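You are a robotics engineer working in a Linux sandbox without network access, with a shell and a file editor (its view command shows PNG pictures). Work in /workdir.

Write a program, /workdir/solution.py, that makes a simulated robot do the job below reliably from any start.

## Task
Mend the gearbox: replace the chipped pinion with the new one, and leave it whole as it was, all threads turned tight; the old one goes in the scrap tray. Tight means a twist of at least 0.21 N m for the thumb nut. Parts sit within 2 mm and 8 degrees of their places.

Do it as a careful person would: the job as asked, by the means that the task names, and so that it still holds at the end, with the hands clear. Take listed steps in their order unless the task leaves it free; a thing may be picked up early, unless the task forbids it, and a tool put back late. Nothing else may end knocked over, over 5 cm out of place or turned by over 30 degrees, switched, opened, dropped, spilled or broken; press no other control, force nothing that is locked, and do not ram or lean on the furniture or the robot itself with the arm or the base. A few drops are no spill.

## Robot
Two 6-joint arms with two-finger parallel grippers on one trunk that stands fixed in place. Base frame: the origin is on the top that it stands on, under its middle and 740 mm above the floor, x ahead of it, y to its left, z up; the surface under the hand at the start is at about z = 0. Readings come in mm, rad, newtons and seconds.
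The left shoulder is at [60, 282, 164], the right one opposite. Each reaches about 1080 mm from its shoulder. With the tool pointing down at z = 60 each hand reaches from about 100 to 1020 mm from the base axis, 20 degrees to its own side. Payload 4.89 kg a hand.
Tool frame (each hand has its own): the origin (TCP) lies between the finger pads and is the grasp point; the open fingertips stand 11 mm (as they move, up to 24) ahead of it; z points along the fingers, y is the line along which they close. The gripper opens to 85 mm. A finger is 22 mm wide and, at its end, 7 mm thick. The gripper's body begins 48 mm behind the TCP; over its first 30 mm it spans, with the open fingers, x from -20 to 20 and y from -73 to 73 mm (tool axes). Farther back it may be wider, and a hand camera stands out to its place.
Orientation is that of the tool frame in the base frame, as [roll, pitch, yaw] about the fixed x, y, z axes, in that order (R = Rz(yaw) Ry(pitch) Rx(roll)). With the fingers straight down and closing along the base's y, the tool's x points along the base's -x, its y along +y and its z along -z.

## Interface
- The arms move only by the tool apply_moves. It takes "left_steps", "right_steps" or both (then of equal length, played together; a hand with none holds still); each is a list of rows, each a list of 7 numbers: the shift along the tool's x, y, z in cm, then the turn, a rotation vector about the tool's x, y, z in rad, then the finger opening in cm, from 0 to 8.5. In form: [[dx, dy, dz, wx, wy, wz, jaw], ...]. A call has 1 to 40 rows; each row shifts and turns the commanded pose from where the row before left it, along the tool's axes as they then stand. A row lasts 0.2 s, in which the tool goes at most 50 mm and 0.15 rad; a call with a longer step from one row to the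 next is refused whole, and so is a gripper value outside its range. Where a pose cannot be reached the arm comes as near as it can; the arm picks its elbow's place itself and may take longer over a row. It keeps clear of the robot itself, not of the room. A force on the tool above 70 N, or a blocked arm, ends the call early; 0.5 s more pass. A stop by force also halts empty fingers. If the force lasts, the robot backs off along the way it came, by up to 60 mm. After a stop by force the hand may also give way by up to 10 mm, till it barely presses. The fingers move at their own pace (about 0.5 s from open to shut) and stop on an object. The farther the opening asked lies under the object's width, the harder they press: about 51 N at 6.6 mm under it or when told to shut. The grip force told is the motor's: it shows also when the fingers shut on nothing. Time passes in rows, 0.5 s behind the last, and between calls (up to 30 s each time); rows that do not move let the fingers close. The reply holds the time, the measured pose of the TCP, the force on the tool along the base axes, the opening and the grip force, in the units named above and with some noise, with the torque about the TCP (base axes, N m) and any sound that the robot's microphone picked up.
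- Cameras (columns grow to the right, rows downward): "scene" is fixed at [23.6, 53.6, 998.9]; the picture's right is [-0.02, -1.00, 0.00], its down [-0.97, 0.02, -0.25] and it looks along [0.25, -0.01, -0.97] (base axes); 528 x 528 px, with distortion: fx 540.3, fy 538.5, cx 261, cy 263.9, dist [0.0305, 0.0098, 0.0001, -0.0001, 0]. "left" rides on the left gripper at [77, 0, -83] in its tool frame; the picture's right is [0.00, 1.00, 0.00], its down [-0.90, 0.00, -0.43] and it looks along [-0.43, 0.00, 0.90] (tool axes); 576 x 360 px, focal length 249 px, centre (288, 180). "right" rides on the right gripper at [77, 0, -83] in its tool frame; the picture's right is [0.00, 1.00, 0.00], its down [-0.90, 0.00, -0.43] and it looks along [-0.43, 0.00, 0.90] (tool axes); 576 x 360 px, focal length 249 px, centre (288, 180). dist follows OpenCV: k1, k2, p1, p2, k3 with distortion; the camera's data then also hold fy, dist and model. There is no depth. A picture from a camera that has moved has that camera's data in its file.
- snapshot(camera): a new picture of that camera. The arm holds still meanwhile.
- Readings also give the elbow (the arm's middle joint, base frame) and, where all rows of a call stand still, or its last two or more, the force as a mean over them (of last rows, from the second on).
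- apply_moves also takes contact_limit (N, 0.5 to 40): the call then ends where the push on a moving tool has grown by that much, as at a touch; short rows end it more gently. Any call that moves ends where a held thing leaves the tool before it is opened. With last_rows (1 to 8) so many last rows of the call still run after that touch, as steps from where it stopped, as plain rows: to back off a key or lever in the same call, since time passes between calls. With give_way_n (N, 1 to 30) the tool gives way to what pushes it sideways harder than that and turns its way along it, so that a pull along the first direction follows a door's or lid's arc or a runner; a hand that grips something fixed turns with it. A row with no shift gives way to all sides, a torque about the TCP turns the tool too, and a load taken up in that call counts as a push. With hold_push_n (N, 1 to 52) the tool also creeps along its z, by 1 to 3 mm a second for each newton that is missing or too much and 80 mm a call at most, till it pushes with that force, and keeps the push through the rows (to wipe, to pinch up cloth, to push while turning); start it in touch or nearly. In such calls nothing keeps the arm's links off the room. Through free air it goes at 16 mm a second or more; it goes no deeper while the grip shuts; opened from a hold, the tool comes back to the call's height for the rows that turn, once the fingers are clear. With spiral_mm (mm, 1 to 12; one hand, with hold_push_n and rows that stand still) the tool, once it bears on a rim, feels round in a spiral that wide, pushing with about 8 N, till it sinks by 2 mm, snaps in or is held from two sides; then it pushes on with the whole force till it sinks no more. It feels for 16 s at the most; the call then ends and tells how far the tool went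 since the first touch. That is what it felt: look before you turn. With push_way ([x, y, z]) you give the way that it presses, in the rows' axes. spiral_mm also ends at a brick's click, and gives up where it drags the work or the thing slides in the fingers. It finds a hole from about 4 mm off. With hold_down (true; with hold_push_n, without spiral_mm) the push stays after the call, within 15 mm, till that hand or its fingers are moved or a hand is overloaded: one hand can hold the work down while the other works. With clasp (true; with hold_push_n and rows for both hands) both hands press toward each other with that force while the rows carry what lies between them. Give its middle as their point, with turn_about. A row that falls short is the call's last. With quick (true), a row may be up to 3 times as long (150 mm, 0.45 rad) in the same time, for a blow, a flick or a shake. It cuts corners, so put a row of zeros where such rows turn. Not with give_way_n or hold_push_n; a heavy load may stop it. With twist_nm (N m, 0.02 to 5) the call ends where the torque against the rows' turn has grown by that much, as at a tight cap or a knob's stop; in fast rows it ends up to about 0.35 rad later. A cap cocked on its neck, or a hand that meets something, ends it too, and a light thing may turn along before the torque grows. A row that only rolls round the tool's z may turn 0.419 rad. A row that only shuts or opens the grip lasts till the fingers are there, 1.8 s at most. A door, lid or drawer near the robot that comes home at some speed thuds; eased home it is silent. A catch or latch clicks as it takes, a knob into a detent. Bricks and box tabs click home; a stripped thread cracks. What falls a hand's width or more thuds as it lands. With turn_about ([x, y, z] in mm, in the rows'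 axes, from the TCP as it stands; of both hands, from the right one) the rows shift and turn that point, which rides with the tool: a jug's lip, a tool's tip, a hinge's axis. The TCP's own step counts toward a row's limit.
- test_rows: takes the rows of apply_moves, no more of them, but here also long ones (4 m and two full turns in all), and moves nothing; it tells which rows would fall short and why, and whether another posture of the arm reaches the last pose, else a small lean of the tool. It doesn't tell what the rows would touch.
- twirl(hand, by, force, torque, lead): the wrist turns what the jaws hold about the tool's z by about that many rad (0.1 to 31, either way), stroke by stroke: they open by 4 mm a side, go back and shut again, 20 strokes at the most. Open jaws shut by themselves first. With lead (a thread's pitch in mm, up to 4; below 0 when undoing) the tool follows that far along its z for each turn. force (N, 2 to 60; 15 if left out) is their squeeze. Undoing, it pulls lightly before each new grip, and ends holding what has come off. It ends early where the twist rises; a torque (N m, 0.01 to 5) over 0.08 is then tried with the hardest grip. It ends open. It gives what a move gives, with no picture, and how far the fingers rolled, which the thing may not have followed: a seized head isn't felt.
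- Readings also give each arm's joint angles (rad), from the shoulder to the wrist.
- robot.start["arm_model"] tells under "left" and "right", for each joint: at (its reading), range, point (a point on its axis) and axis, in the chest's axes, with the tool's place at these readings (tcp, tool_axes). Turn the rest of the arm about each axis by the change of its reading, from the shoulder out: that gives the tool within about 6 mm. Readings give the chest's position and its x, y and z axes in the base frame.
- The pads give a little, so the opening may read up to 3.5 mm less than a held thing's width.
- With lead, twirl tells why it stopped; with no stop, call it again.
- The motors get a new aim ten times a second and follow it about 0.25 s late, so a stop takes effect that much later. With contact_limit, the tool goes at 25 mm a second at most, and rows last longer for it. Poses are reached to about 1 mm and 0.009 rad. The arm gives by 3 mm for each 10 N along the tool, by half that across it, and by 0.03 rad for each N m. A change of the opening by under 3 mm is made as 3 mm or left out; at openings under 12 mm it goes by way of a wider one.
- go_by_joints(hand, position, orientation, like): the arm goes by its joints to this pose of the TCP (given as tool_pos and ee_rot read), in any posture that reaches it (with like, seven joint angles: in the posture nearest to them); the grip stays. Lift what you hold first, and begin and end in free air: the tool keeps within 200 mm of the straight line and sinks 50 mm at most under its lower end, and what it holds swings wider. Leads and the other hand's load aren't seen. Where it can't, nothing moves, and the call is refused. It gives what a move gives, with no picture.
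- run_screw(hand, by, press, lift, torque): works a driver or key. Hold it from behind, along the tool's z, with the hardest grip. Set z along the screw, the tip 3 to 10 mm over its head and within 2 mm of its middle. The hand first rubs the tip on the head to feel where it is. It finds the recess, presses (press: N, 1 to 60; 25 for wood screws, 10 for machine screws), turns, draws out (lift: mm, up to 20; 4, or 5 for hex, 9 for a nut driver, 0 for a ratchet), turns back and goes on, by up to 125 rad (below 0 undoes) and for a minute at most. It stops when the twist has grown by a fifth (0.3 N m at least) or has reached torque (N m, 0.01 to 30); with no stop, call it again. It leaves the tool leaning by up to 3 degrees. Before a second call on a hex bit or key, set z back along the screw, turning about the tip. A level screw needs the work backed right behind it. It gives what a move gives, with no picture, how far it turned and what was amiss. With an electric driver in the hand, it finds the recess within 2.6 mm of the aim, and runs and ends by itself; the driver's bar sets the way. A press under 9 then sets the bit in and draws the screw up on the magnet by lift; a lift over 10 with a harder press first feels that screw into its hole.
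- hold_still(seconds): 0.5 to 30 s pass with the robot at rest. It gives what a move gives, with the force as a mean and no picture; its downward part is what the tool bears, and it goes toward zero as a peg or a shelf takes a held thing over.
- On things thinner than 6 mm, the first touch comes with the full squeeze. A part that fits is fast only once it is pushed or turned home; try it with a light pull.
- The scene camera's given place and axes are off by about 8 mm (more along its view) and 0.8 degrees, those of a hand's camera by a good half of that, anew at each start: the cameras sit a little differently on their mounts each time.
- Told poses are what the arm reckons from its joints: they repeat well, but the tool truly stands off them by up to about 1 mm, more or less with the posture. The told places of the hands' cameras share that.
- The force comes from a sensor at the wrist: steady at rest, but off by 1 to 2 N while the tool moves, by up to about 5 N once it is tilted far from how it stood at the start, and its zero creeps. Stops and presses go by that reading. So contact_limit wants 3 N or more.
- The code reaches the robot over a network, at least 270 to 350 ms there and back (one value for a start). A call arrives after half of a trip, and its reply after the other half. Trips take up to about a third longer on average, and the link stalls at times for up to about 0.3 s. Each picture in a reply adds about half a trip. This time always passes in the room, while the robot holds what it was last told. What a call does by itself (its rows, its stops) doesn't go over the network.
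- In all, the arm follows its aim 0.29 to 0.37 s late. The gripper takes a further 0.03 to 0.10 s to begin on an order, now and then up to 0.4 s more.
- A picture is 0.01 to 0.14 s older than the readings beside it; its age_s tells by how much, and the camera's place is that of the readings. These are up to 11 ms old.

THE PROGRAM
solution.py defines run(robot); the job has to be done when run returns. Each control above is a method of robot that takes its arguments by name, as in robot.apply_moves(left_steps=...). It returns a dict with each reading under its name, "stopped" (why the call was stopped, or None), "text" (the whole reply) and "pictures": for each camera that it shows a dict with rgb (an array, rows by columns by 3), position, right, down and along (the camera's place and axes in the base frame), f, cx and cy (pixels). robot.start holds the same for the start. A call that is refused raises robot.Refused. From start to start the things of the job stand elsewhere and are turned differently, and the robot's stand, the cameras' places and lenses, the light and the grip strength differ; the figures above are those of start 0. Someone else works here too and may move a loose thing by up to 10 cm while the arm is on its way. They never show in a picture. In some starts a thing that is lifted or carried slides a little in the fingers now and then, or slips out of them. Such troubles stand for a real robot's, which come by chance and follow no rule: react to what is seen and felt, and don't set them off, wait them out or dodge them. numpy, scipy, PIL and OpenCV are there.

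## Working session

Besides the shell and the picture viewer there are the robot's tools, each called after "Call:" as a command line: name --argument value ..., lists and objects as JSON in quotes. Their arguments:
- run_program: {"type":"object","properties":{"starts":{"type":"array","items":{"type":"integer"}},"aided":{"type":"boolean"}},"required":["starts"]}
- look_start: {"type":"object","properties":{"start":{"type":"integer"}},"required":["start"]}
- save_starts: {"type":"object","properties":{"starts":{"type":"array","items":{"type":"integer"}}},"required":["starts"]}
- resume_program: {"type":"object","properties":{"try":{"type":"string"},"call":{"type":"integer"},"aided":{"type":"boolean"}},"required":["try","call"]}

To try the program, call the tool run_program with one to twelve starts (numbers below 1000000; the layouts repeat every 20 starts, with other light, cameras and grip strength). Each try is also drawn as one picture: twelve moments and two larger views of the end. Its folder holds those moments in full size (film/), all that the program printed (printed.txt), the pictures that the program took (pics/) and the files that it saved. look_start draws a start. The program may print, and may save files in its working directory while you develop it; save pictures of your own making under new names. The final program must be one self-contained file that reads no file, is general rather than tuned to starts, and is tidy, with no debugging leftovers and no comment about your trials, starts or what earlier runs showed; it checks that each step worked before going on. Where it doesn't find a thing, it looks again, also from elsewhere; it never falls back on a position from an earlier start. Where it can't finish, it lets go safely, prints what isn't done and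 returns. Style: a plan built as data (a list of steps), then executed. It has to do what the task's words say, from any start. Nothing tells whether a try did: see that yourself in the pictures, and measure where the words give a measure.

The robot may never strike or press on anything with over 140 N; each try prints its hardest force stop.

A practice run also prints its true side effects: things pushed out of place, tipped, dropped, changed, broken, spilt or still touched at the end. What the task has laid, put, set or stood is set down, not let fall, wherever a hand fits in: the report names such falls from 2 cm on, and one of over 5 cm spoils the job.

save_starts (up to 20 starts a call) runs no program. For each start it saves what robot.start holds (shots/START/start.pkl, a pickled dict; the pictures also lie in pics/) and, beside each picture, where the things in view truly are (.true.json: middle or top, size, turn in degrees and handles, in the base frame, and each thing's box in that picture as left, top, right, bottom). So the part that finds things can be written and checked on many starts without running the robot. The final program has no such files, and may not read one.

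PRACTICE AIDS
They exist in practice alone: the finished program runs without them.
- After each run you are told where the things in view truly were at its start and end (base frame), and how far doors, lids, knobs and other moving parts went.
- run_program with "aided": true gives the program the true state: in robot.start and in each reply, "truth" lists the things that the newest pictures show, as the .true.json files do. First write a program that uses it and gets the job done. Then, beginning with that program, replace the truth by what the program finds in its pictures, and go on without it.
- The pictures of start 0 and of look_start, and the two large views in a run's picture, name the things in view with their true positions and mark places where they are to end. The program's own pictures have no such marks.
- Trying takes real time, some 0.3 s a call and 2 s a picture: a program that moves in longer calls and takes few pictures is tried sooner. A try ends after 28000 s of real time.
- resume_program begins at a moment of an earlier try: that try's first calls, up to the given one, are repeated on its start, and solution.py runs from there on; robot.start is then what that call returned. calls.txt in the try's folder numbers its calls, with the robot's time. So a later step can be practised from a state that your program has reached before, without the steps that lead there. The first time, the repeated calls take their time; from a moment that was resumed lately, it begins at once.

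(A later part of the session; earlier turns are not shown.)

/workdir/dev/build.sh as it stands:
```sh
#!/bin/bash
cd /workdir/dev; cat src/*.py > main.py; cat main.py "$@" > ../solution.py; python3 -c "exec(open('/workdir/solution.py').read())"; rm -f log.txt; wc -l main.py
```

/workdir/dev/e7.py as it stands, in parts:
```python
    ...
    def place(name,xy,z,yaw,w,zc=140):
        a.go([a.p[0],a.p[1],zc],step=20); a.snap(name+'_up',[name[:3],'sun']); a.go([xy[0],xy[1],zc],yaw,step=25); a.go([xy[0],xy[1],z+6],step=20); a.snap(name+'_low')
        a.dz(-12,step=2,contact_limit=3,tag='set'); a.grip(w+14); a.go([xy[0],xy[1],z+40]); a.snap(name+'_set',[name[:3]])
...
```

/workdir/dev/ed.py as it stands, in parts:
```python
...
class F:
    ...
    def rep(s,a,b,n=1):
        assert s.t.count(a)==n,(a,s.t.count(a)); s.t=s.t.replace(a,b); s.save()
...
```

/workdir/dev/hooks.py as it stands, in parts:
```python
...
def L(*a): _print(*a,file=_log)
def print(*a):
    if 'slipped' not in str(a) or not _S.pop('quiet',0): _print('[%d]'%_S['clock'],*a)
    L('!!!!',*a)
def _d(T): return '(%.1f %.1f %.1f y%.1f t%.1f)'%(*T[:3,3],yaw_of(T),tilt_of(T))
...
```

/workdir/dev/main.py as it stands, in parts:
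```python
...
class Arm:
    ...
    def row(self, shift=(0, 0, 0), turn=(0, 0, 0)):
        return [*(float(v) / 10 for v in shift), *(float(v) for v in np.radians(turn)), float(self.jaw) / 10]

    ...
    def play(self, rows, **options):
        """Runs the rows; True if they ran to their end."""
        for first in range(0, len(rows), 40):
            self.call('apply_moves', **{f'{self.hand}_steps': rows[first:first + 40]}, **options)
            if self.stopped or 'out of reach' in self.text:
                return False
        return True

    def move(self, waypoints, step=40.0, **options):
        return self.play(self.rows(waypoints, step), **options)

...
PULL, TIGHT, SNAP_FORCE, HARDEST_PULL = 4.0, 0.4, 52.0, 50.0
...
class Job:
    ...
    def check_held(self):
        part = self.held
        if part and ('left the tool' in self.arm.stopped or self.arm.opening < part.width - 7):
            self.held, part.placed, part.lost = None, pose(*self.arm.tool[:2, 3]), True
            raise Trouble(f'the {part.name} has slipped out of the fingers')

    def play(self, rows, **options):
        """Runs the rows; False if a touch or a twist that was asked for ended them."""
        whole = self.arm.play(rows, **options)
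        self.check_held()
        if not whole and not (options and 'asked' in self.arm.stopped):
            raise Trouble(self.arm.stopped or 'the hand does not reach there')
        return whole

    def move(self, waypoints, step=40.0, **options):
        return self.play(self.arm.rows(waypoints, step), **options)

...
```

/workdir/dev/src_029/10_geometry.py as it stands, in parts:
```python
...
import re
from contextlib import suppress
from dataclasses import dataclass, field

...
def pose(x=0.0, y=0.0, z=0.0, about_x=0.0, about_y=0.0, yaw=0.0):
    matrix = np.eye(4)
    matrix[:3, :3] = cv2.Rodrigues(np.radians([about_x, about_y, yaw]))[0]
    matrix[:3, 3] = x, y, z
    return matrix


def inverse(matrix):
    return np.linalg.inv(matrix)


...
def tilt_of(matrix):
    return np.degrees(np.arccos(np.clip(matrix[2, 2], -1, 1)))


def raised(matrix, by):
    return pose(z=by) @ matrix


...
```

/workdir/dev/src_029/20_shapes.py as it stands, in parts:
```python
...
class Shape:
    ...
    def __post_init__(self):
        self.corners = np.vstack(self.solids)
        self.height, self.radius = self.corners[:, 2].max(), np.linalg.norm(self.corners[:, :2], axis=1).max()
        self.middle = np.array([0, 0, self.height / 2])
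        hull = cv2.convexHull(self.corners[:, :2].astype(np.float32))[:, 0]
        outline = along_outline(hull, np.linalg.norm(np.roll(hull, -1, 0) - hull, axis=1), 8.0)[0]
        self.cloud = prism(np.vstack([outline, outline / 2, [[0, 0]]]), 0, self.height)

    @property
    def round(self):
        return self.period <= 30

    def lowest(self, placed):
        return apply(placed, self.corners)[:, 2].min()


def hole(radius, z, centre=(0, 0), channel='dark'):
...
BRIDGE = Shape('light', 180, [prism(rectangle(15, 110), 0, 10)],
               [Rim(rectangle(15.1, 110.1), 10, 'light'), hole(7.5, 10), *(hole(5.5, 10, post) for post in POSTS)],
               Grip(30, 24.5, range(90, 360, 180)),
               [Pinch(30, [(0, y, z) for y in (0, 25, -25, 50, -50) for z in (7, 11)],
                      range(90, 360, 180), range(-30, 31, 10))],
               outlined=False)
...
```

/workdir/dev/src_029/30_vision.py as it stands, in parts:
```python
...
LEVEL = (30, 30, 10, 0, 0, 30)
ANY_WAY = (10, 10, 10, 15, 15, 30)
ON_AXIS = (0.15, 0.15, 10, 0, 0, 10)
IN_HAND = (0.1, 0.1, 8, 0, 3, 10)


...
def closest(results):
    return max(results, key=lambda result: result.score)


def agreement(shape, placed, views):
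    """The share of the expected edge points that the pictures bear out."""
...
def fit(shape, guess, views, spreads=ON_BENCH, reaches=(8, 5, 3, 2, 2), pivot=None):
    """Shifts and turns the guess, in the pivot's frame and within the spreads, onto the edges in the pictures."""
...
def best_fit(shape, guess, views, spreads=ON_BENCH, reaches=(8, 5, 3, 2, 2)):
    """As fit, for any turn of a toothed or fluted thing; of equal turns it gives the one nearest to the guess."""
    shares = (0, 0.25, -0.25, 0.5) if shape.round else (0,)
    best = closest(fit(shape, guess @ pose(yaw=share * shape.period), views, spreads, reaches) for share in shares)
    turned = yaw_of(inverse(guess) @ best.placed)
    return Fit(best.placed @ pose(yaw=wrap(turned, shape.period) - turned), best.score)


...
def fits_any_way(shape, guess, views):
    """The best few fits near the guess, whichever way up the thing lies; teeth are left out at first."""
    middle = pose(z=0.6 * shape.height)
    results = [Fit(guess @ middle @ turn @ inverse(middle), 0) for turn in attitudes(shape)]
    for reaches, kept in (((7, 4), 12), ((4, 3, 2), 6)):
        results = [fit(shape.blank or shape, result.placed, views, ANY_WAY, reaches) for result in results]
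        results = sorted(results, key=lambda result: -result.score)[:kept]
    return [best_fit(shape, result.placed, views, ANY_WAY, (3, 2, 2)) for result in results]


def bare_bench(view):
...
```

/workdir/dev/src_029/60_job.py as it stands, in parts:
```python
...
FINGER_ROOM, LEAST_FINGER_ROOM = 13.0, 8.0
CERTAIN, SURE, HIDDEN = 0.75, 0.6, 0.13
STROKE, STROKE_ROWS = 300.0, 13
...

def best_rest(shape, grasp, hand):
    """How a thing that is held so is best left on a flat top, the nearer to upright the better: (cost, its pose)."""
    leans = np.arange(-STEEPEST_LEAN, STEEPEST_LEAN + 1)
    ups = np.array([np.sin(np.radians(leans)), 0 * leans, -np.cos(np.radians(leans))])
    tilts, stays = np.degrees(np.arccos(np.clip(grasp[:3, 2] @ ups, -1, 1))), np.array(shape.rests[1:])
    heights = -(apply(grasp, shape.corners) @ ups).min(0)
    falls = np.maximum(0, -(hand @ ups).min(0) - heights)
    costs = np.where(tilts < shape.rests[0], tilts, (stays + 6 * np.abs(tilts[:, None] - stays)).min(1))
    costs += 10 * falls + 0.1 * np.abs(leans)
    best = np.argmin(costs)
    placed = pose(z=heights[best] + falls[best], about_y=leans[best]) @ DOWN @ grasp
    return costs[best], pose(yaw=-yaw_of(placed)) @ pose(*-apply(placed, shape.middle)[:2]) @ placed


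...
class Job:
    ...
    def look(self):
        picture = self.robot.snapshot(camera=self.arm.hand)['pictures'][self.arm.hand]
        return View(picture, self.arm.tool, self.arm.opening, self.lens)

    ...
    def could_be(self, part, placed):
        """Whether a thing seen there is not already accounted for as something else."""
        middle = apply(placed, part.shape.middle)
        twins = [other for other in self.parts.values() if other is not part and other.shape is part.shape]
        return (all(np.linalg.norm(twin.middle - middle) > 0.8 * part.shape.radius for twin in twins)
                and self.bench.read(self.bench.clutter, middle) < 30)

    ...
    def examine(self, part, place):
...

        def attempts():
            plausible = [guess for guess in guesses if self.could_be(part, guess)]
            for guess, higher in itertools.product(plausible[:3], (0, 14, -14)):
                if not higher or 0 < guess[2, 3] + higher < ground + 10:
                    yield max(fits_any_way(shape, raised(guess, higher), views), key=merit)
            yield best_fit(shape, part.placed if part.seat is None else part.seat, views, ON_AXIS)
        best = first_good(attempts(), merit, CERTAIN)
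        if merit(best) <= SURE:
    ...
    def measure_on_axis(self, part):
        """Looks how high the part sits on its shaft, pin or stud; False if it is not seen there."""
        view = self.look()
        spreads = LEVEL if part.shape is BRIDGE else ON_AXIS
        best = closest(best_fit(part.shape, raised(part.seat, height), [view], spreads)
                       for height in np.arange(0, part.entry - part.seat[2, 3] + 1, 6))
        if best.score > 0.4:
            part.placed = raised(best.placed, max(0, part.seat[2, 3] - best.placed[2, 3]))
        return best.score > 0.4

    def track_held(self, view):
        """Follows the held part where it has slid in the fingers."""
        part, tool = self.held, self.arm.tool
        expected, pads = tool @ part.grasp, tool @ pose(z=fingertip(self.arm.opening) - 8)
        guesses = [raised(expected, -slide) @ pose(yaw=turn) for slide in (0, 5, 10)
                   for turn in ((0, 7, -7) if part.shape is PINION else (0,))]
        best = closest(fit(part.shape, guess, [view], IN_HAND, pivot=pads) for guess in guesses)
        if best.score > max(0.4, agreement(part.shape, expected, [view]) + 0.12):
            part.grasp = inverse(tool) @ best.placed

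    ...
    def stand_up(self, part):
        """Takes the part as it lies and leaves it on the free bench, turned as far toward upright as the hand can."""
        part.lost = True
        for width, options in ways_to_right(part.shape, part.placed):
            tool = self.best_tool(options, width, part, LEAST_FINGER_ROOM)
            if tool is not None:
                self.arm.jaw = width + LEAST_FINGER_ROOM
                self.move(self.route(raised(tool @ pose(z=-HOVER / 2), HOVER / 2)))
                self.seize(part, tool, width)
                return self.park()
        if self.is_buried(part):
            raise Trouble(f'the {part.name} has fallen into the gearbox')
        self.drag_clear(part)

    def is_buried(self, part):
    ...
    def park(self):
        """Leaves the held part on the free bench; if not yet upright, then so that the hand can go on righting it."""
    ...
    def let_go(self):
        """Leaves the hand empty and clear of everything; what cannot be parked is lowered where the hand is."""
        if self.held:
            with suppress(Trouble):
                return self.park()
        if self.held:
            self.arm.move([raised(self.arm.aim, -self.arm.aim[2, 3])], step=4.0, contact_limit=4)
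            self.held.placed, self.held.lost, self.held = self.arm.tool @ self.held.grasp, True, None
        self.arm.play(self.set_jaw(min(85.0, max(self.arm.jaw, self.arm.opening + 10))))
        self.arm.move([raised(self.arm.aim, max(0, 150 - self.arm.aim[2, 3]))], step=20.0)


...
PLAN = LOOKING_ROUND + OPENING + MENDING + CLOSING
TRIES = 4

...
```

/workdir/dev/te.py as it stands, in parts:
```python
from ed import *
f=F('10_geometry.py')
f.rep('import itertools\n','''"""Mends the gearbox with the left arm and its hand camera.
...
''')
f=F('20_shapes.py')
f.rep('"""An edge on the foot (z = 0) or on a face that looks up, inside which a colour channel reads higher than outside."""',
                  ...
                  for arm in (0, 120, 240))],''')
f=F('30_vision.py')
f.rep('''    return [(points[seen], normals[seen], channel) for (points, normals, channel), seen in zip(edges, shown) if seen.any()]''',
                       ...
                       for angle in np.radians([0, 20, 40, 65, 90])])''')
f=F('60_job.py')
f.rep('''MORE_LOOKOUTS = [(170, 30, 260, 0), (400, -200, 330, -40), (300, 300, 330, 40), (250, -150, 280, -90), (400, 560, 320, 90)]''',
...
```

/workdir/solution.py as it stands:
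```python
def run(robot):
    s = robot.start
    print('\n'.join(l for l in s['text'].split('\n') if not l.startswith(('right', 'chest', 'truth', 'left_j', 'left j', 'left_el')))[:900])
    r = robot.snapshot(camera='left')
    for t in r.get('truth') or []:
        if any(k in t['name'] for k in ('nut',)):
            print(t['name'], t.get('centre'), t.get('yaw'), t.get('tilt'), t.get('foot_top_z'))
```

```bash
cd /workdir/dev; grep -n "suppress\|IN_HAND\|TRIES" src/*.py; python3 - <<'E'
from ed import *
f=F('30_vision.py')
f.rep("IN_HAND = (0.1, 0.1, 8, 0, 3, 10)\n","SLID = (0.1, 0.1, 8, 0, 0, 10)\nTIPPED = (0.1, 0.1, 8, 0, 3, 10)\n")
f.rep("""        results = sorted(results, key=lambda result: -result.score)[:kept]
    return [best_fit(shape, result.placed, views, ANY_WAY, (3, 2, 2)) for result in results]
""","""        results = sorted(results, key=lambda result: -result.score)[:kept]
    guesses = [result.placed for result in results] + [results[0].placed @ shape.flip] * shape.round
    return [best_fit(shape, placed, views, ANY_WAY, (3, 2, 2)) for placed in guesses]
""")
f=F('20_shapes.py')
f.rep("""    def lowest(self, placed):
""","""    @property
    def flip(self):
        \"\"\"The half turn that stands it on its head and leaves its widest part in place.\"\"\"
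        heights = self.corners[np.linalg.norm(self.corners[:, :2], axis=1) > 0.9 * self.radius, 2]
        return pose(z=heights.min() + heights.max(), about_x=180)

    def lowest(self, placed):
""")
f=F('60_job.py')
f.rep("""        def attempts():
            plausible = [guess for guess in guesses if self.could_be(part, guess)]
""","""        def attempts():
            known = best_fit(shape, part.placed, views, ON_AXIS) if part.seat is None else fit_on_axis(part, views)
            plausible = [guess for guess in guesses if self.could_be(part, guess)]
""")
f.rep("""                    yield max(fits_any_way(shape, raised(guess, higher), views), key=merit)
            yield best_fit(shape, part.placed if part.seat is None else part.seat, views, ON_AXIS)
""","""                    yield max(known, *fits_any_way(shape, raised(guess, higher), views), key=merit)
            yield known
""")
f.rep("""        view = self.look()
        spreads = LEVEL if part.shape is BRIDGE else ON_AXIS
        best = closest(best_fit(part.shape, raised(part.seat, height), [view], spreads)
                       for height in np.arange(0, part.entry - part.seat[2, 3] + 1, 6))
""","""        best = fit_on_axis(part, [self.look()])
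""")
f.rep("""def best_rest(shape, grasp, hand):
""","""def fit_on_axis(part, views):
    \"\"\"The best fit of the part at any height on its shaft, pin or stud.\"\"\"
    spreads = LEVEL if part.shape is BRIDGE else ON_AXIS
    return closest(best_fit(part.shape, raised(part.seat, height), views, spreads)
                   for height in np.arange(0, part.entry - part.seat[2, 3] + 1, 6))


def best_rest(shape, grasp, hand):
""")
f.rep("""        \"\"\"Follows the held part where it has slid in the fingers.\"\"\"
""","""        \"\"\"Follows the held part where it has slid in the fingers, or has plainly tipped between the pads.\"\"\"
""")
f.rep("""        best = closest(fit(part.shape, guess, [view], IN_HAND, pivot=pads) for guess in guesses)
        if best.score > max(0.4, agreement(part.shape, expected, [view]) + 0.12):
""","""        slid, tipped = (closest(fit(part.shape, guess, [view], spreads, pivot=pads) for guess in guesses)
                        for spreads in (SLID, TIPPED))
        plainly = tilt_of(inverse(expected) @ tipped.placed) > 5 and tipped.score > slid.score + BETTER
        best = tipped if plainly else slid
        if best.score > max(0.4, agreement(part.shape, expected, [view]) + BETTER):
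""")
f.rep("CERTAIN, SURE, HIDDEN = 0.75, 0.6, 0.13","CERTAIN, SURE, HIDDEN, BETTER = 0.75, 0.6, 0.13, 0.12")
f.rep("""            with suppress(Trouble):
                return self.park()
""","""            try:
                return self.park()
            except Trouble as trouble:
                print(f'Could not put the part aside: {trouble}.')
""")
f.rep("TRIES = 4","TRIES = 6")
f=F('10_geometry.py')
f.rep("from contextlib import suppress\n","")
E
grep -n suppress src/*.py; ./build.sh; python3 t40.py; cat x3.py; sed -n 1,60p t23.py
```

```text
src/10_geometry.py:9:from contextlib import suppress
src/30_vision.py:12:IN_HAND = (0.1, 0.1, 8, 0, 3, 10)
src/60_job.py:226:        best = closest(fit(part.shape, guess, [view], IN_HAND, pivot=pads) for guess in guesses)
src/60_job.py:701:            with suppress(Trouble):
src/60_job.py:751:TRIES = 4
src/60_job.py:763:    for _ in range(TRIES):
1549 main.py
[34, 38, 42] [249.5 121.  148.7] True 249.9 120.4 80.0 y-0.0 t0.0 on axis True score 0.98 5.2s
   seat fit 249.8 120.3 80.2 y-0.1 t0.0 0.9964912280701754
[64, 67, 71] [253.8 138.2 149. ] True 250.0 120.5 80.2 y8.6 t0.0 on axis True score 1.00 5.0s
   seat fit 250.1 120.5 80.3 y8.5 t0.0 0.9933333333333333
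[92, 95, 99] [283.1 167.8 149. ] False 283.1 167.8 0.0 y0.0 t0.0 on axis False score 0.09 8.4s
   seat fit 249.8 120.3 85.2 y9.0 t0.0 0.2125
[106, 110, 113] [217.   57.8 148.9] True 249.5 120.5 92.6 y9.4 t0.0 on axis True score 0.36 6.2s
   seat fit 249.8 120.3 88.3 y-7.3 t0.0 0.15204678362573099

# ---- deliberate drops during carries
_mv=Job.move; _R={}
def _move(self,waypoints,step=40.0,**o):
    if 'rng' not in _R: _R['rng']=np.random.default_rng(int(abs(self.robot.start['left_tool_pos'][0]*1000+self.robot.start['right_tool_pos'][1]*77))+SEED); _R['done']=set()
    rng=_R['rng']; p=self.held
    if p and step==32.0 and not p.lost and _S['step'] not in _R['done'] and len(waypoints)>3:
        _R['done'].add(_S['step'])
        if rng.random()<P_DROP:
            W=[w for w in waypoints if w is not None]; k=rng.integers(1,len(W)-1); t=W[k]
            lean=rng.uniform(0,50) if p.shape is not BRIDGE else rng.uniform(0,10)
            t=self.above_all(raised(t,rng.uniform(0,25))@pose(about_y=-lean if rng.random()<.7 else lean*.6))
            if self.arm.reaches(self.route(t)):
                _mv(self,self.route(t),step); self.arm.jaw=p.width+25; v=rng.uniform(-12,12,2)
                self.arm.play([self.arm.row((*v,0))]*2+[self.arm.row()]*3); L('DROPPED',p.name,_d(t@DOWN)); _S['quiet']=1
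                self.arm.stopped='left the tool'; self.check_held()
    return _mv(self,waypoints,step,**o)
Job.move=_move
P_DROP,SEED=0.3,7
exec(open('/workdir/dev/off.py').read())
def at(j,name,local,z,tilt,way=0):
    p=j.parts[name]; c=apply(j.pins[0]@pose(-37.5),[*local,0]); T=lying(p.shape,c,tilt,way); p.placed=raised(T,z); p.lost=False; return p
j=job_at('023_start49',98); j.fixed=j.fixed[:-6]+j.fixed[-6::2]; gap=(41*.5,41*.866)
for name,z,tilt,way in [('knob',17.5,0,0),('knob',30,180,0),('knob',22,47,0),('knob',24,90,60),('left nut',16,0,0),('left nut',16,180,0),('left nut',16,90,60),('left nut',16,90,150),('left nut',16,46,0)]:
    keep=j.parts[name].placed; p=at(j,name,gap,z,tilt,way); print(name,tilt,plan(j,p)); p.placed=keep
p=j.parts['chipped pinion']
for c,z,tilt,way in [((312,84),16,0,0),((311,85),18,22,0),((311,85),18,22,90),((311,85),18,22,200),((311,85),16,180,0),((311,85),22,140,0)]:
    p.placed=raised(lying(CHIPPED,c,tilt,way),z); print('chipped',tilt,plan(j,p))
```

```bash
cd /workdir/dev; cat > x6.py <<'E'

# ---- deliberate slips on or just over the seat
_R={}
def _rng(self):
    if 'rng' not in _R: _R['rng']=np.random.default_rng(int(abs(self.robot.start['left_tool_pos'][0]*1000+self.robot.start['right_tool_pos'][1]*77))+SEED); _R['done']=set()
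    return _R['rng']
def _due(self,kind,p):
    key=(_S['step'],kind); rng=_rng(self)
    if key in _R['done']: return False
    _R['done'].add(key); return rng.random()<p
def _slip(self,up):
    p=self.held; at=self.arm.tool@p.grasp; self.arm.jaw=p.width+10; self.arm.play([self.arm.row()]*3)
    self.arm.move([raised(self.arm.tool,up)],step=15.); self.arm.jaw=0.; self.arm.play([self.arm.row()]); L('DROPPED',p.name,_d(at)); _S['quiet']=1
    self.arm.stopped='left the tool'; self.check_held()
_lift=Job.lift
def _l(self):
    p=self.held
    if p.seat is not None and np.linalg.norm((self.arm.tool@p.grasp-p.seat)[:2,3])<6 and _due(self,'lift',P_DROP):
        h=_rng(self).choice([0,0,_rng(self).uniform(0,p.entry+8-(self.arm.tool@p.grasp)[2,3])])
        if h>0: self.arm.move([raised(self.arm.aim,h)],step=15.)
        _slip(self,30)
    return _lift(self)
Job.lift=_l
_hb=Job.holds_by_thread
def _h(self,rows):
    r=_hb(self,rows)
    if r and _due(self,'thread%d'%(_S['n']//6),0.08): self.arm.play([self.arm.row((0,0,PULL))]); _slip(self,30)
    return r
Job.holds_by_thread=_h
_pr=Job.present
def _p(self,yaw=None):
    tool=_pr(self,yaw)
    if _due(self,'present',P_DROP):
        self.arm.move([raised(tool,self.arm.aim[2,3]-tool[2,3]-_rng(self).uniform(0,9))],step=3.); _slip(self,30)
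    return tool
Job.present=_p
P_DROP,SEED=0.45,11
E
./build.sh hooks.py x6.py
```

```text
1549 main.py
```

Call:
run_program --starts '[0,1,2,4,6,8,11,12,14,17]' --aided true

```text
start 0: the program ran to its end; ended at 851 s after 346 calls; force stops 0; side effects: none; picture: runs/038_start0/film.png
truly, at the start (base frame, mm): ring gear middle [300.0, 120.0, 25.0], turned -90.0 degrees; sun gear middle [300.0, 120.0, 49.0], turned -90.0 degrees; pinion middle [313.0, -100.0, 14.0], turned 110.0 degrees; pinion middle [338.0, 120.0, 30.0], turned 10.0 degrees; pinion middle [281.0, 152.0, 30.0], turned 130.0 degrees; pin spider middle [309.0, 120.0, 54.0], turned -90.0 degrees; bearing bridge middle [300.0, 120.0, 71.0], turned -90.0 degrees; thumb nut middle [300.0, 215.0, 87.0], turned -90.0 degrees; thumb nut middle [300.0, 25.0, 87.0], turned -90.0 degrees; drive knob middle [300.0, 120.0, 94.0], turned -90.0 degrees; chipped pinion middle [281.0, 88.0, 30.0], turned -110.0 degrees; scrap tray top [177.0, -96.0, 4.0], turned -125.0 degrees; gearbox leaflet middle [585.0, 116.0, 133.0], turned -77.0 degrees; shim carton middle [710.0, 450.0, 22.0], turned -96.0 degrees; circlip carton middle [710.0, -210.0, 30.0], turned -86.0 degrees; seal carton middle [710.0, 565.0, 26.0], turned -91.0 degrees
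truly, at the end (base frame, mm): ring gear middle [300.0, 120.0, 25.0], turned -87.0 degrees; sun gear middle [300.0, 120.0, 49.0], turned -98.0 degrees; pinion middle [281.0, 87.0, 30.0], turned 177.0 degrees; pinion middle [338.0, 120.0, 30.0], turned 15.0 degrees; pinion middle [281.0, 152.0, 30.0], turned 135.0 degrees; pin spider middle [310.0, 120.0, 54.0], turned -90.0 degrees; bearing bridge middle [300.0, 120.0, 71.0], turned -90.0 degrees; thumb nut middle [300.0, 215.0, 87.0], turned -94.0 degrees; thumb nut middle [300.0, 25.0, 87.0], turned -132.0 degrees; drive knob middle [300.0, 120.0, 94.0], turned -90.0 degrees; chipped pinion middle [179.0, -94.0, 18.0], turned 135.0 degrees; scrap tray top [177.0, -96.0, 4.0], turned -125.0 degrees; gearbox leaflet middle [585.0, 116.0, 133.0], turned -77.0 degrees; scrap tray middle [177.0, -96.0, 15.0], turned -125.0 degrees
[850] The gearbox is mended.

start 1: the program ran to its end; ended at 582 s after 276 calls; force stops 0; side effects: none; picture: runs/038_start1/film.png
truly, at the start (base frame, mm): ring gear middle [200.0, 120.0, 25.0], turned -90.0 degrees; sun gear middle [200.0, 120.0, 49.0], turned -90.0 degrees; pinion middle [172.0, -82.0, 14.0], turned 166.0 degrees; pinion middle [238.0, 120.0, 30.0], turned 10.0 degrees; pinion middle [181.0, 152.0, 30.0], turned 130.0 degrees; pin spider middle [209.0, 120.0, 54.0], turned -90.0 degrees; bearing bridge middle [200.0, 120.0, 71.0], turned -90.0 degrees; thumb nut middle [200.0, 215.0, 87.0], turned -90.0 degrees; thumb nut middle [200.0, 25.0, 87.0], turned -90.0 degrees; drive knob middle [200.0, 120.0, 94.0], turned -90.0 degrees; chipped pinion middle [181.0, 88.0, 30.0], turned -110.0 degrees; scrap tray top [157.0, -209.0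, 4.0], turned -125.0 degrees; shim carton middle [610.0, 450.0, 22.0], turned -96.0 degrees; seal carton middle [610.0, 565.0, 26.0], turned -91.0 degrees; bearing carton middle [610.0, 680.0, 30.0], turned -86.0 degrees; gearbox leaflet middle [471.0, 142.0, 133.0], turned -92.0 degrees
truly, at the end (base frame, mm): ring gear middle [200.0, 120.0, 25.0], turned -90.0 degrees; sun gear middle [200.0, 120.0, 49.0], turned -93.0 degrees; pinion middle [172.0, -82.0, 14.0], turned 166.0 degrees; pinion middle [238.0, 120.0, 30.0], turned 11.0 degrees; pinion middle [181.0, 153.0, 30.0], turned 131.0 degrees; pin spider middle [209.0, 120.0, 54.0], turned -90.0 degrees; bearing bridge middle [200.0, 120.0, 71.0], turned -90.0 degrees; thumb nut middle [200.0, 215.0, 87.0], turned -164.0 degrees; thumb nut middle [311.0, -180.0, 11.0], turned -151.0 degrees; drive knob middle [279.0, -90.0, 14.0], turned -90.0 degrees; chipped pinion middle [181.0, 87.0, 30.0], turned -109.0 degrees; scrap tray top [157.0, -209.0, 4.0], turned -125.0 degrees; gearbox leaflet middle [471.0, 142.0, 133.0], turned -92.0 degrees; scrap tray middle [157.0, -209.0, 15.0], turned -125.0 degrees
[193] Could not undo the left nut: the left nut has slipped out of the fingers.
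[231] Could not undo the left nut: the left nut has slipped out of the fingers.
[267] Could not undo the left nut: the left nut has slipped out of the fingers.
[304] Could not undo the left nut: the left nut has slipped out of the fingers.
[438] Could not lift the bridge off: the bridge has slipped out of the fingers.
[472] Could not lift the bridge off: the bridge has slipped out of the fingers.
[508] Could not lift the bridge off: the bridge has slipped out of the fingers.
[543] Could not lift the bridge off: the bridge has slipped out of the fingers.
[578] Could not lift the bridge off: the bridge has slipped out of the fingers.
[581] Not done: lift the bridge off; find the pins; lift the spider off; fetch the left nut out of the gearbox; find the chipped pinion; put the chipped pinion in the scrap tray; put the new pinion in; put the spider back; put the bridge back; screw the left nut on; turn the left nut tight; screw the right nut on; turn the right nut tight; put the knob back; press the knob home; take the hand away.

start 2: the program ran to its end; ended at 982 s after 378 calls; force stops 0; side effects: none; picture: runs/038_start2/film.png
truly, at the start (base frame, mm): ring gear middle [250.0, 70.0, 25.0], turned -90.0 degrees; sun gear middle [250.0, 70.0, 49.0], turned -90.0 degrees; pinion middle [378.0, 73.0, 14.0], turned -92.0 degrees; pinion middle [288.0, 70.0, 30.0], turned 10.0 degrees; pinion middle [231.0, 102.0, 30.0], turned 130.0 degrees; pin spider middle [259.0, 70.0, 54.0], turned -90.0 degrees; bearing bridge middle [250.0, 70.0, 71.0], turned -90.0 degrees; thumb nut middle [250.0, 165.0, 87.0], turned -90.0 degrees; thumb nut middle [250.0, -25.0, 87.0], turned -90.0 degrees; drive knob middle [250.0, 70.0, 94.0], turned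 -90.0 degrees; chipped pinion middle [231.0, 37.0, 30.0], turned -110.0 degrees; scrap tray top [164.0, -222.0, 4.0], turned -69.0 degrees; circlip carton middle [660.0, -260.0, 30.0], turned -86.0 degrees; shim carton middle [660.0, 400.0, 22.0], turned -96.0 degrees; grease carton middle [660.0, -375.0, 26.0], turned -91.0 degrees; gearbox leaflet middle [523.0, 53.0, 133.0], turned -88.0 degrees
truly, at the end (base frame, mm): ring gear middle [250.0, 70.0, 25.0], turned -90.0 degrees; sun gear middle [250.0, 70.0, 49.0], turned -92.0 degrees; pinion middle [231.0, 38.0, 30.0], turned -29.0 degrees; pinion middle [288.0, 70.0, 30.0], turned 11.0 degrees; pinion middle [231.0, 103.0, 30.0], turned 130.0 degrees; pin spider middle [260.0, 70.0, 54.0], turned -90.0 degrees; bearing bridge middle [250.0, 69.0, 71.0], turned -90.0 degrees; thumb nut middle [250.0, 165.0, 87.0], turned 152.0 degrees; thumb nut middle [250.0, -25.0, 87.0], turned 114.0 degrees; drive knob middle [250.0, 70.0, 94.0], turned -90.0 degrees; chipped pinion middle [162.0, -223.0, 18.0], turned 131.0 degrees; scrap tray top [164.0, -222.0, 4.0], turned -69.0 degrees; gearbox leaflet middle [523.0, 53.0, 133.0], turned -88.0 degrees; scrap tray middle [164.0, -222.0, 15.0], turned -69.0 degrees
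[457] Could not put the chipped pinion in the scrap tray: the hand does not get at the chipped pinion.
[981] The gearbox is mended.

start 4: the program ran to its end; ended at 956 s after 392 calls; force stops 0; side effects: none; picture: runs/038_start4/film.png
truly, at the start (base frame, mm): ring gear middle [300.0, 120.0, 25.0], turned -90.0 degrees; sun gear middle [300.0, 120.0, 49.0], turned -90.0 degrees; pinion middle [225.0, -59.0, 14.0], turned 123.0 degrees; pinion middle [338.0, 120.0, 30.0], turned 10.0 degrees; pinion middle [281.0, 152.0, 30.0], turned 130.0 degrees; pin spider middle [309.0, 120.0, 54.0], turned -90.0 degrees; bearing bridge middle [300.0, 120.0, 71.0], turned -90.0 degrees; thumb nut middle [300.0, 215.0, 87.0], turned -90.0 degrees; thumb nut middle [300.0, 25.0, 87.0], turned -90.0 degrees; drive knob middle [300.0, 120.0, 94.0], turned -90.0 degrees; chipped pinion middle [281.0, 88.0, 30.0], turned -110.0 degrees; scrap tray top [271.0, -173.0, 4.0], turned 86.0 degrees; gearbox leaflet middle [611.0, 109.0, 133.0], turned -103.0 degrees; circlip carton middle [710.0, -210.0, 30.0], turned -86.0 degrees; shim carton middle [710.0, 450.0, 22.0], turned -96.0 degrees; grease carton middle [710.0, -325.0, 26.0], turned -91.0 degrees
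truly, at the end (base frame, mm): ring gear middle [300.0, 119.0, 25.0], turned -90.0 degrees; sun gear middle [300.0, 120.0, 49.0], turned -90.0 degrees; pinion middle [281.0, 87.0, 30.0], turned 171.0 degrees; pinion middle [337.0, 120.0, 30.0], turned 10.0 degrees; pinion middle [281.0, 152.0, 30.0], turned 131.0 degrees; pin spider middle [309.0, 120.0, 54.0], turned -90.0 degrees; bearing bridge middle [300.0, 120.0, 71.0], turned -90.0 degrees; thumb nut middle [300.0, 215.0, 87.0], turned 120.0 degrees; thumb nut middle [300.0, 25.0, 87.0], turned 123.0 degrees; drive knob middle [300.0, 120.0, 94.0], turned -90.0 degrees; chipped pinion middle [272.0, -174.0, 18.0], turned 131.0 degrees; scrap tray top [271.0, -173.0, 4.0], turned 86.0 degrees; gearbox leaflet middle [611.0, 109.0, 133.0], turned -103.0 degrees; scrap tray middle [271.0, -173.0, 15.0], turned 86.0 degrees
[956] The gearbox is mended.

start 6: the program ran to its end; ended at 581 s after 255 calls; force stops 0; side effects: none; picture: runs/038_start6/film.png
truly, at the start (base frame, mm): ring gear middle [300.0, 120.0, 25.0], turned -90.0 degrees; sun gear middle [300.0, 120.0, 49.0], turned -90.0 degrees; pinion middle [213.0, -76.0, 14.0], turned -125.0 degrees; pinion middle [338.0, 120.0, 30.0], turned 10.0 degrees; pinion middle [281.0, 152.0, 30.0], turned 130.0 degrees; pin spider middle [309.0, 120.0, 54.0], turned -90.0 degrees; bearing bridge middle [300.0, 120.0, 71.0], turned -90.0 degrees; thumb nut middle [300.0, 215.0, 87.0], turned -90.0 degrees; thumb nut middle [300.0, 25.0, 87.0], turned -90.0 degrees; drive knob middle [300.0, 120.0, 94.0], turned -90.0 degrees; chipped pinion middle [281.0, 87.0, 30.0], turned -110.0 degrees; scrap tray top [323.0, -125.0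, 4.0], turned -97.0 degrees; gearbox leaflet middle [531.0, 79.0, 133.0], turned -90.0 degrees; shim carton middle [710.0, 450.0, 22.0], turned -96.0 degrees; circlip carton middle [710.0, -210.0, 30.0], turned -86.0 degrees; seal carton middle [710.0, 565.0, 26.0], turned -91.0 degrees
truly, at the end (base frame, mm): ring gear middle [300.0, 120.0, 25.0], turned -90.0 degrees; sun gear middle [300.0, 120.0, 49.0], turned -90.0 degrees; pinion middle [213.0, -76.0, 14.0], turned -125.0 degrees; pinion middle [338.0, 120.0, 30.0], turned 10.0 degrees; pinion middle [281.0, 152.0, 30.0], turned 130.0 degrees; pin spider middle [309.0, 120.0, 54.0], turned -90.0 degrees; bearing bridge middle [300.0, 120.0, 71.0], turned -90.0 degrees; thumb nut middle [300.0, 25.0, 88.0], turned -147.0 degrees; chipped pinion middle [281.0, 87.0, 30.0], turned -110.0 degrees; scrap tray top [323.0, -125.0, 4.0], turned -97.0 degrees; gearbox leaflet middle [531.0, 79.0, 133.0], turned -90.0 degrees; scrap tray middle [323.0, -125.0, 15.0], turned -97.0 degrees
[253] Could not undo the right nut: the right nut has slipped out of the fingers.
[291] Could not undo the right nut: the right nut has slipped out of the fingers.
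[330] Could not undo the right nut: the right nut has slipped out of the fingers.
[367] Could not undo the right nut: the right nut has slipped out of the fingers.
[425] Could not lift the bridge off: the bridge has slipped out of the fingers.
[464] Could not lift the bridge off: the bridge has slipped out of the fingers.
[501] Could not lift the bridge off: the bridge has slipped out of the fingers.
[539] Could not lift the bridge off: the bridge has slipped out of the fingers.
[577] Could not lift the bridge off: the bridge has slipped out of the fingers.
[580] Not done: lift the bridge off; find the pins; lift the spider off; fetch the right nut out of the gearbox; find the chipped pinion; put the chipped pinion in the scrap tray; put the new pinion in; put the spider back; put the bridge back; screw the left nut on; turn the left nut tight; screw the right nut on; turn the right nut tight; put the knob back; press the knob home; take the hand away.

start 8: the program ran to its end; ended at 1124 s after 448 calls; force stops 0; side effects: none; picture: runs/038_start8/film.png
truly, at the start (base frame, mm): ring gear middle [250.0, 70.0, 25.0], turned -90.0 degrees; sun gear middle [250.0, 70.0, 49.0], turned -90.0 degrees; pinion middle [145.0, -109.0, 14.0], turned 61.0 degrees; pinion middle [288.0, 70.0, 30.0], turned 10.0 degrees; pinion middle [231.0, 102.0, 30.0], turned 130.0 degrees; pin spider middle [259.0, 70.0, 54.0], turned -90.0 degrees; bearing bridge middle [250.0, 70.0, 71.0], turned -90.0 degrees; thumb nut middle [250.0, 165.0, 87.0], turned -90.0 degrees; thumb nut middle [250.0, -25.0, 87.0], turned -90.0 degrees; drive knob middle [250.0, 70.0, 94.0], turned -90.0 degrees; chipped pinion middle [231.0, 37.0, 30.0], turned -110.0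 degrees; scrap tray top [260.0, -220.0, 4.0], turned -175.0 degrees; gearbox leaflet middle [484.0, 33.0, 133.0], turned -83.0 degrees; circlip carton middle [660.0, -260.0, 30.0], turned -86.0 degrees; shim carton middle [660.0, 400.0, 22.0], turned -96.0 degrees; grease carton middle [660.0, -375.0, 26.0], turned -91.0 degrees
truly, at the end (base frame, mm): ring gear middle [250.0, 69.0, 25.0], turned -89.0 degrees; sun gear middle [250.0, 70.0, 49.0], turned -97.0 degrees; pinion middle [231.0, 37.0, 30.0], turned 115.0 degrees; pinion middle [288.0, 70.0, 30.0], turned 13.0 degrees; pinion middle [231.0, 102.0, 30.0], turned 134.0 degrees; pin spider middle [259.0, 70.0, 54.0], turned -90.0 degrees; bearing bridge middle [251.0, 70.0, 71.0], turned -90.0 degrees; thumb nut middle [250.0, 165.0, 87.0], turned -109.0 degrees; thumb nut middle [250.0, -25.0, 87.0], turned 164.0 degrees; drive knob middle [250.0, 70.0, 94.0], turned -90.0 degrees; chipped pinion middle [262.0, -220.0, 18.0], turned 130.0 degrees; scrap tray top [260.0, -221.0, 4.0], turned -175.0 degrees; gearbox leaflet middle [484.0, 33.0, 133.0], turned -83.0 degrees; scrap tray middle [260.0, -221.0, 15.0], turned -175.0 degrees
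[1123] The gearbox is mended.

start 11: the program ran to its end; ended at 967 s after 391 calls; force stops 0; side effects: none; picture: runs/038_start11/film.png
truly, at the start (base frame, mm): ring gear middle [250.0, 70.0, 25.0], turned -90.0 degrees; sun gear middle [250.0, 70.0, 49.0], turned -90.0 degrees; pinion middle [184.0, -138.0, 14.0], turned 93.0 degrees; pinion middle [288.0, 70.0, 30.0], turned 10.0 degrees; pinion middle [231.0, 102.0, 30.0], turned 130.0 degrees; pin spider middle [259.0, 70.0, 54.0], turned -90.0 degrees; bearing bridge middle [250.0, 70.0, 71.0], turned -90.0 degrees; thumb nut middle [250.0, 165.0, 87.0], turned -90.0 degrees; thumb nut middle [250.0, -25.0, 87.0], turned -90.0 degrees; drive knob middle [250.0, 70.0, 94.0], turned -90.0 degrees; chipped pinion middle [231.0, 37.0, 30.0], turned -110.0 degrees; scrap tray top [348.0, -213.0, 4.0], turned -62.0 degrees; gearbox leaflet middle [586.0, 56.0, 133.0], turned -99.0 degrees; circlip carton middle [660.0, -260.0, 30.0], turned -86.0 degrees; scrap tray middle [348.0, -213.0, 15.0], turned -62.0 degrees; grease carton middle [660.0, -375.0, 26.0], turned -91.0 degrees
truly, at the end (base frame, mm): ring gear middle [250.0, 70.0, 25.0], turned -90.0 degrees; sun gear middle [250.0, 70.0, 49.0], turned -91.0 degrees; pinion middle [231.0, 37.0, 30.0], turned 171.0 degrees; pinion middle [288.0, 70.0, 30.0], turned 10.0 degrees; pinion middle [231.0, 102.0, 30.0], turned 130.0 degrees; pin spider middle [259.0, 69.0, 54.0], turned -90.0 degrees; bearing bridge middle [251.0, 70.0, 71.0], turned -90.0 degrees; thumb nut middle [250.0, 165.0, 87.0], turned -110.0 degrees; thumb nut middle [250.0, -25.0, 87.0], turned 117.0 degrees; drive knob middle [250.0, 70.0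, 94.0], turned -89.0 degrees; chipped pinion middle [348.0, -214.0, 18.0], turned 133.0 degrees; scrap tray top [348.0, -214.0, 4.0], turned -62.0 degrees; gearbox leaflet middle [586.0, 56.0, 133.0], turned -99.0 degrees; scrap tray middle [348.0, -214.0, 15.0], turned -62.0 degrees
[413] Could not put the chipped pinion in the scrap tray: the chipped pinion has slipped out of the fingers.
[966] The gearbox is mended.

start 12: the program ran to its end; ended at 854 s after 339 calls; force stops 0; side effects: none; picture: runs/038_start12/film.png
truly, at the start (base frame, mm): ring gear middle [250.0, 120.0, 25.0], turned -90.0 degrees; sun gear middle [250.0, 120.0, 49.0], turned -90.0 degrees; pinion middle [222.0, -65.0, 14.0], turned -67.0 degrees; pinion middle [288.0, 120.0, 30.0], turned 10.0 degrees; pinion middle [231.0, 152.0, 30.0], turned 130.0 degrees; pin spider middle [259.0, 120.0, 54.0], turned -90.0 degrees; bearing bridge middle [250.0, 120.0, 71.0], turned -90.0 degrees; thumb nut middle [250.0, 215.0, 87.0], turned -90.0 degrees; thumb nut middle [250.0, 25.0, 87.0], turned -90.0 degrees; drive knob middle [250.0, 120.0, 94.0], turned -90.0 degrees; chipped pinion middle [231.0, 88.0, 30.0], turned -110.0 degrees; scrap tray top [297.0, -228.0, 4.0], turned -104.0 degrees; gearbox leaflet middle [522.0, 104.0, 133.0], turned -104.0 degrees; circlip carton middle [660.0, -210.0, 30.0], turned -86.0 degrees; shim carton middle [660.0, 450.0, 22.0], turned -96.0 degrees; seal carton middle [660.0, 565.0, 26.0], turned -91.0 degrees
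truly, at the end (base frame, mm): ring gear middle [250.0, 120.0, 25.0], turned -90.0 degrees; sun gear middle [250.0, 120.0, 49.0], turned -91.0 degrees; pinion middle [231.0, 87.0, 30.0], turned -10.0 degrees; pinion middle [287.0, 120.0, 30.0], turned 10.0 degrees; pinion middle [231.0, 152.0, 30.0], turned 131.0 degrees; pin spider middle [259.0, 120.0, 54.0], turned -90.0 degrees; bearing bridge middle [250.0, 120.0, 71.0], turned -90.0 degrees; thumb nut middle [250.0, 215.0, 87.0], turned -103.0 degrees; thumb nut middle [250.0, 25.0, 87.0], turned 111.0 degrees; drive knob middle [250.0, 120.0, 94.0], turned -91.0 degrees; chipped pinion middle [298.0, -227.0, 18.0], turned 126.0 degrees; scrap tray top [297.0, -229.0, 4.0], turned -104.0 degrees; gearbox leaflet middle [522.0, 104.0, 133.0], turned -104.0 degrees; scrap tray middle [297.0, -229.0, 15.0], turned -104.0 degrees
[854] The gearbox is mended.

start 14: the program ran to its end; ended at 856 s after 341 calls; force stops 0; side effects: none; picture: runs/038_start14/film.png
truly, at the start (base frame, mm): ring gear middle [300.0, 70.0, 25.0], turned -90.0 degrees; sun gear middle [300.0, 70.0, 49.0], turned -90.0 degrees; pinion middle [349.0, -137.0, 14.0], turned -14.0 degrees; pinion middle [338.0, 70.0, 30.0], turned 10.0 degrees; pinion middle [281.0, 102.0, 30.0], turned 130.0 degrees; pin spider middle [309.0, 70.0, 54.0], turned -90.0 degrees; bearing bridge middle [300.0, 70.0, 71.0], turned -90.0 degrees; thumb nut middle [300.0, 165.0, 87.0], turned -90.0 degrees; thumb nut middle [300.0, -25.0, 87.0], turned -90.0 degrees; drive knob middle [300.0, 70.0, 94.0], turned -90.0 degrees; chipped pinion middle [281.0, 37.0, 30.0], turned -110.0 degrees; scrap tray top [173.0, -179.0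, 4.0], turned -45.0 degrees; gearbox leaflet middle [542.0, 86.0, 133.0], turned -75.0 degrees; circlip carton middle [710.0, -260.0, 30.0], turned -86.0 degrees; shim carton middle [710.0, 400.0, 22.0], turned -96.0 degrees; grease carton middle [710.0, -375.0, 26.0], turned -91.0 degrees
truly, at the end (base frame, mm): ring gear middle [300.0, 70.0, 25.0], turned -90.0 degrees; sun gear middle [300.0, 70.0, 49.0], turned -90.0 degrees; pinion middle [281.0, 38.0, 30.0], turned 30.0 degrees; pinion middle [338.0, 70.0, 30.0], turned 10.0 degrees; pinion middle [281.0, 102.0, 30.0], turned 130.0 degrees; pin spider middle [310.0, 70.0, 54.0], turned -90.0 degrees; bearing bridge middle [300.0, 70.0, 71.0], turned -90.0 degrees; thumb nut middle [300.0, 165.0, 87.0], turned 127.0 degrees; thumb nut middle [300.0, -25.0, 87.0], turned -142.0 degrees; drive knob middle [300.0, 70.0, 94.0], turned -90.0 degrees; chipped pinion middle [172.0, -178.0, 18.0], turned 120.0 degrees; scrap tray top [173.0, -180.0, 4.0], turned -45.0 degrees; gearbox leaflet middle [542.0, 86.0, 133.0], turned -75.0 degrees; scrap tray middle [173.0, -180.0, 15.0], turned -45.0 degrees
[855] The gearbox is mended.

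start 17: the program ran to its end; ended at 589 s after 274 calls; force stops 0; side effects: none; picture: runs/038_start17/film.png
truly, at the start (base frame, mm): ring gear middle [250.0, 70.0, 25.0], turned -90.0 degrees; sun gear middle [250.0, 70.0, 49.0], turned -90.0 degrees; pinion middle [297.0, -146.0, 14.0], turned 4.0 degrees; pinion middle [288.0, 70.0, 30.0], turned 10.0 degrees; pinion middle [231.0, 102.0, 30.0], turned 130.0 degrees; pin spider middle [259.0, 70.0, 54.0], turned -90.0 degrees; bearing bridge middle [250.0, 70.0, 71.0], turned -90.0 degrees; thumb nut middle [250.0, 165.0, 87.0], turned -90.0 degrees; thumb nut middle [250.0, -25.0, 87.0], turned -90.0 degrees; drive knob middle [250.0, 70.0, 94.0], turned -90.0 degrees; chipped pinion middle [231.0, 38.0, 30.0], turned -110.0 degrees; scrap tray top [163.0, -183.0, 4.0], turned -22.0 degrees; gearbox leaflet middle [584.0, 26.0, 133.0], turned -78.0 degrees; shim carton middle [660.0, 400.0, 22.0], turned -96.0 degrees; circlip carton middle [660.0, -260.0, 30.0], turned -86.0 degrees; grease carton middle [660.0, -375.0, 26.0], turned -91.0 degrees
truly, at the end (base frame, mm): ring gear middle [250.0, 70.0, 25.0], turned -90.0 degrees; sun gear middle [250.0, 70.0, 49.0], turned -90.0 degrees; pinion middle [297.0, -146.0, 14.0], turned 4.0 degrees; pinion middle [288.0, 70.0, 30.0], turned 10.0 degrees; pinion middle [231.0, 102.0, 30.0], turned 130.0 degrees; pin spider middle [260.0, 70.0, 54.0], turned -90.0 degrees; bearing bridge middle [250.0, 70.0, 71.0], turned -90.0 degrees; thumb nut middle [250.0, 165.0, 92.0], turned -18.0 degrees; thumb nut middle [385.0, -105.0, 11.0], turned -149.0 degrees; drive knob middle [356.0, 269.0, 14.0], turned -90.0 degrees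; chipped pinion middle [231.0, 37.0, 30.0], turned -110.0 degrees; scrap tray top [163.0, -183.0, 4.0], turned -22.0 degrees; scrap tray middle [163.0, -183.0, 15.0], turned -22.0 degrees; gearbox leaflet middle [584.0, 26.0, 133.0], turned -78.0 degrees
[189] Could not undo the left nut: the left nut has slipped out of the fingers.
[225] Could not undo the left nut: the left nut has slipped out of the fingers.
[260] Could not undo the left nut: the left nut has slipped out of the fingers.
[296] Could not undo the left nut: the left nut has slipped out of the fingers.
[393] Could not lift the bridge off: the bridge has slipped out of the fingers.
[432] Could not lift the bridge off: the bridge has slipped out of the fingers.
[471] Could not lift the bridge off: the bridge has slipped out of the fingers.
[508] Could not lift the bridge off: the bridge has slipped out of the fingers.
[548] Could not lift the bridge off: the bridge has slipped out of the fingers.
[586] Could not lift the bridge off: the bridge has slipped out of the fingers.
[589] Not done: lift the bridge off; find the pins; lift the spider off; fetch the left nut out of the gearbox; find the chipped pinion; put the chipped pinion in the scrap tray; put the new pinion in; put the spider back; put the bridge back; screw the left nut on; turn the left nut tight; screw the right nut on; turn the right nut tight; put the knob back; press the knob home; take the hand away.
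```

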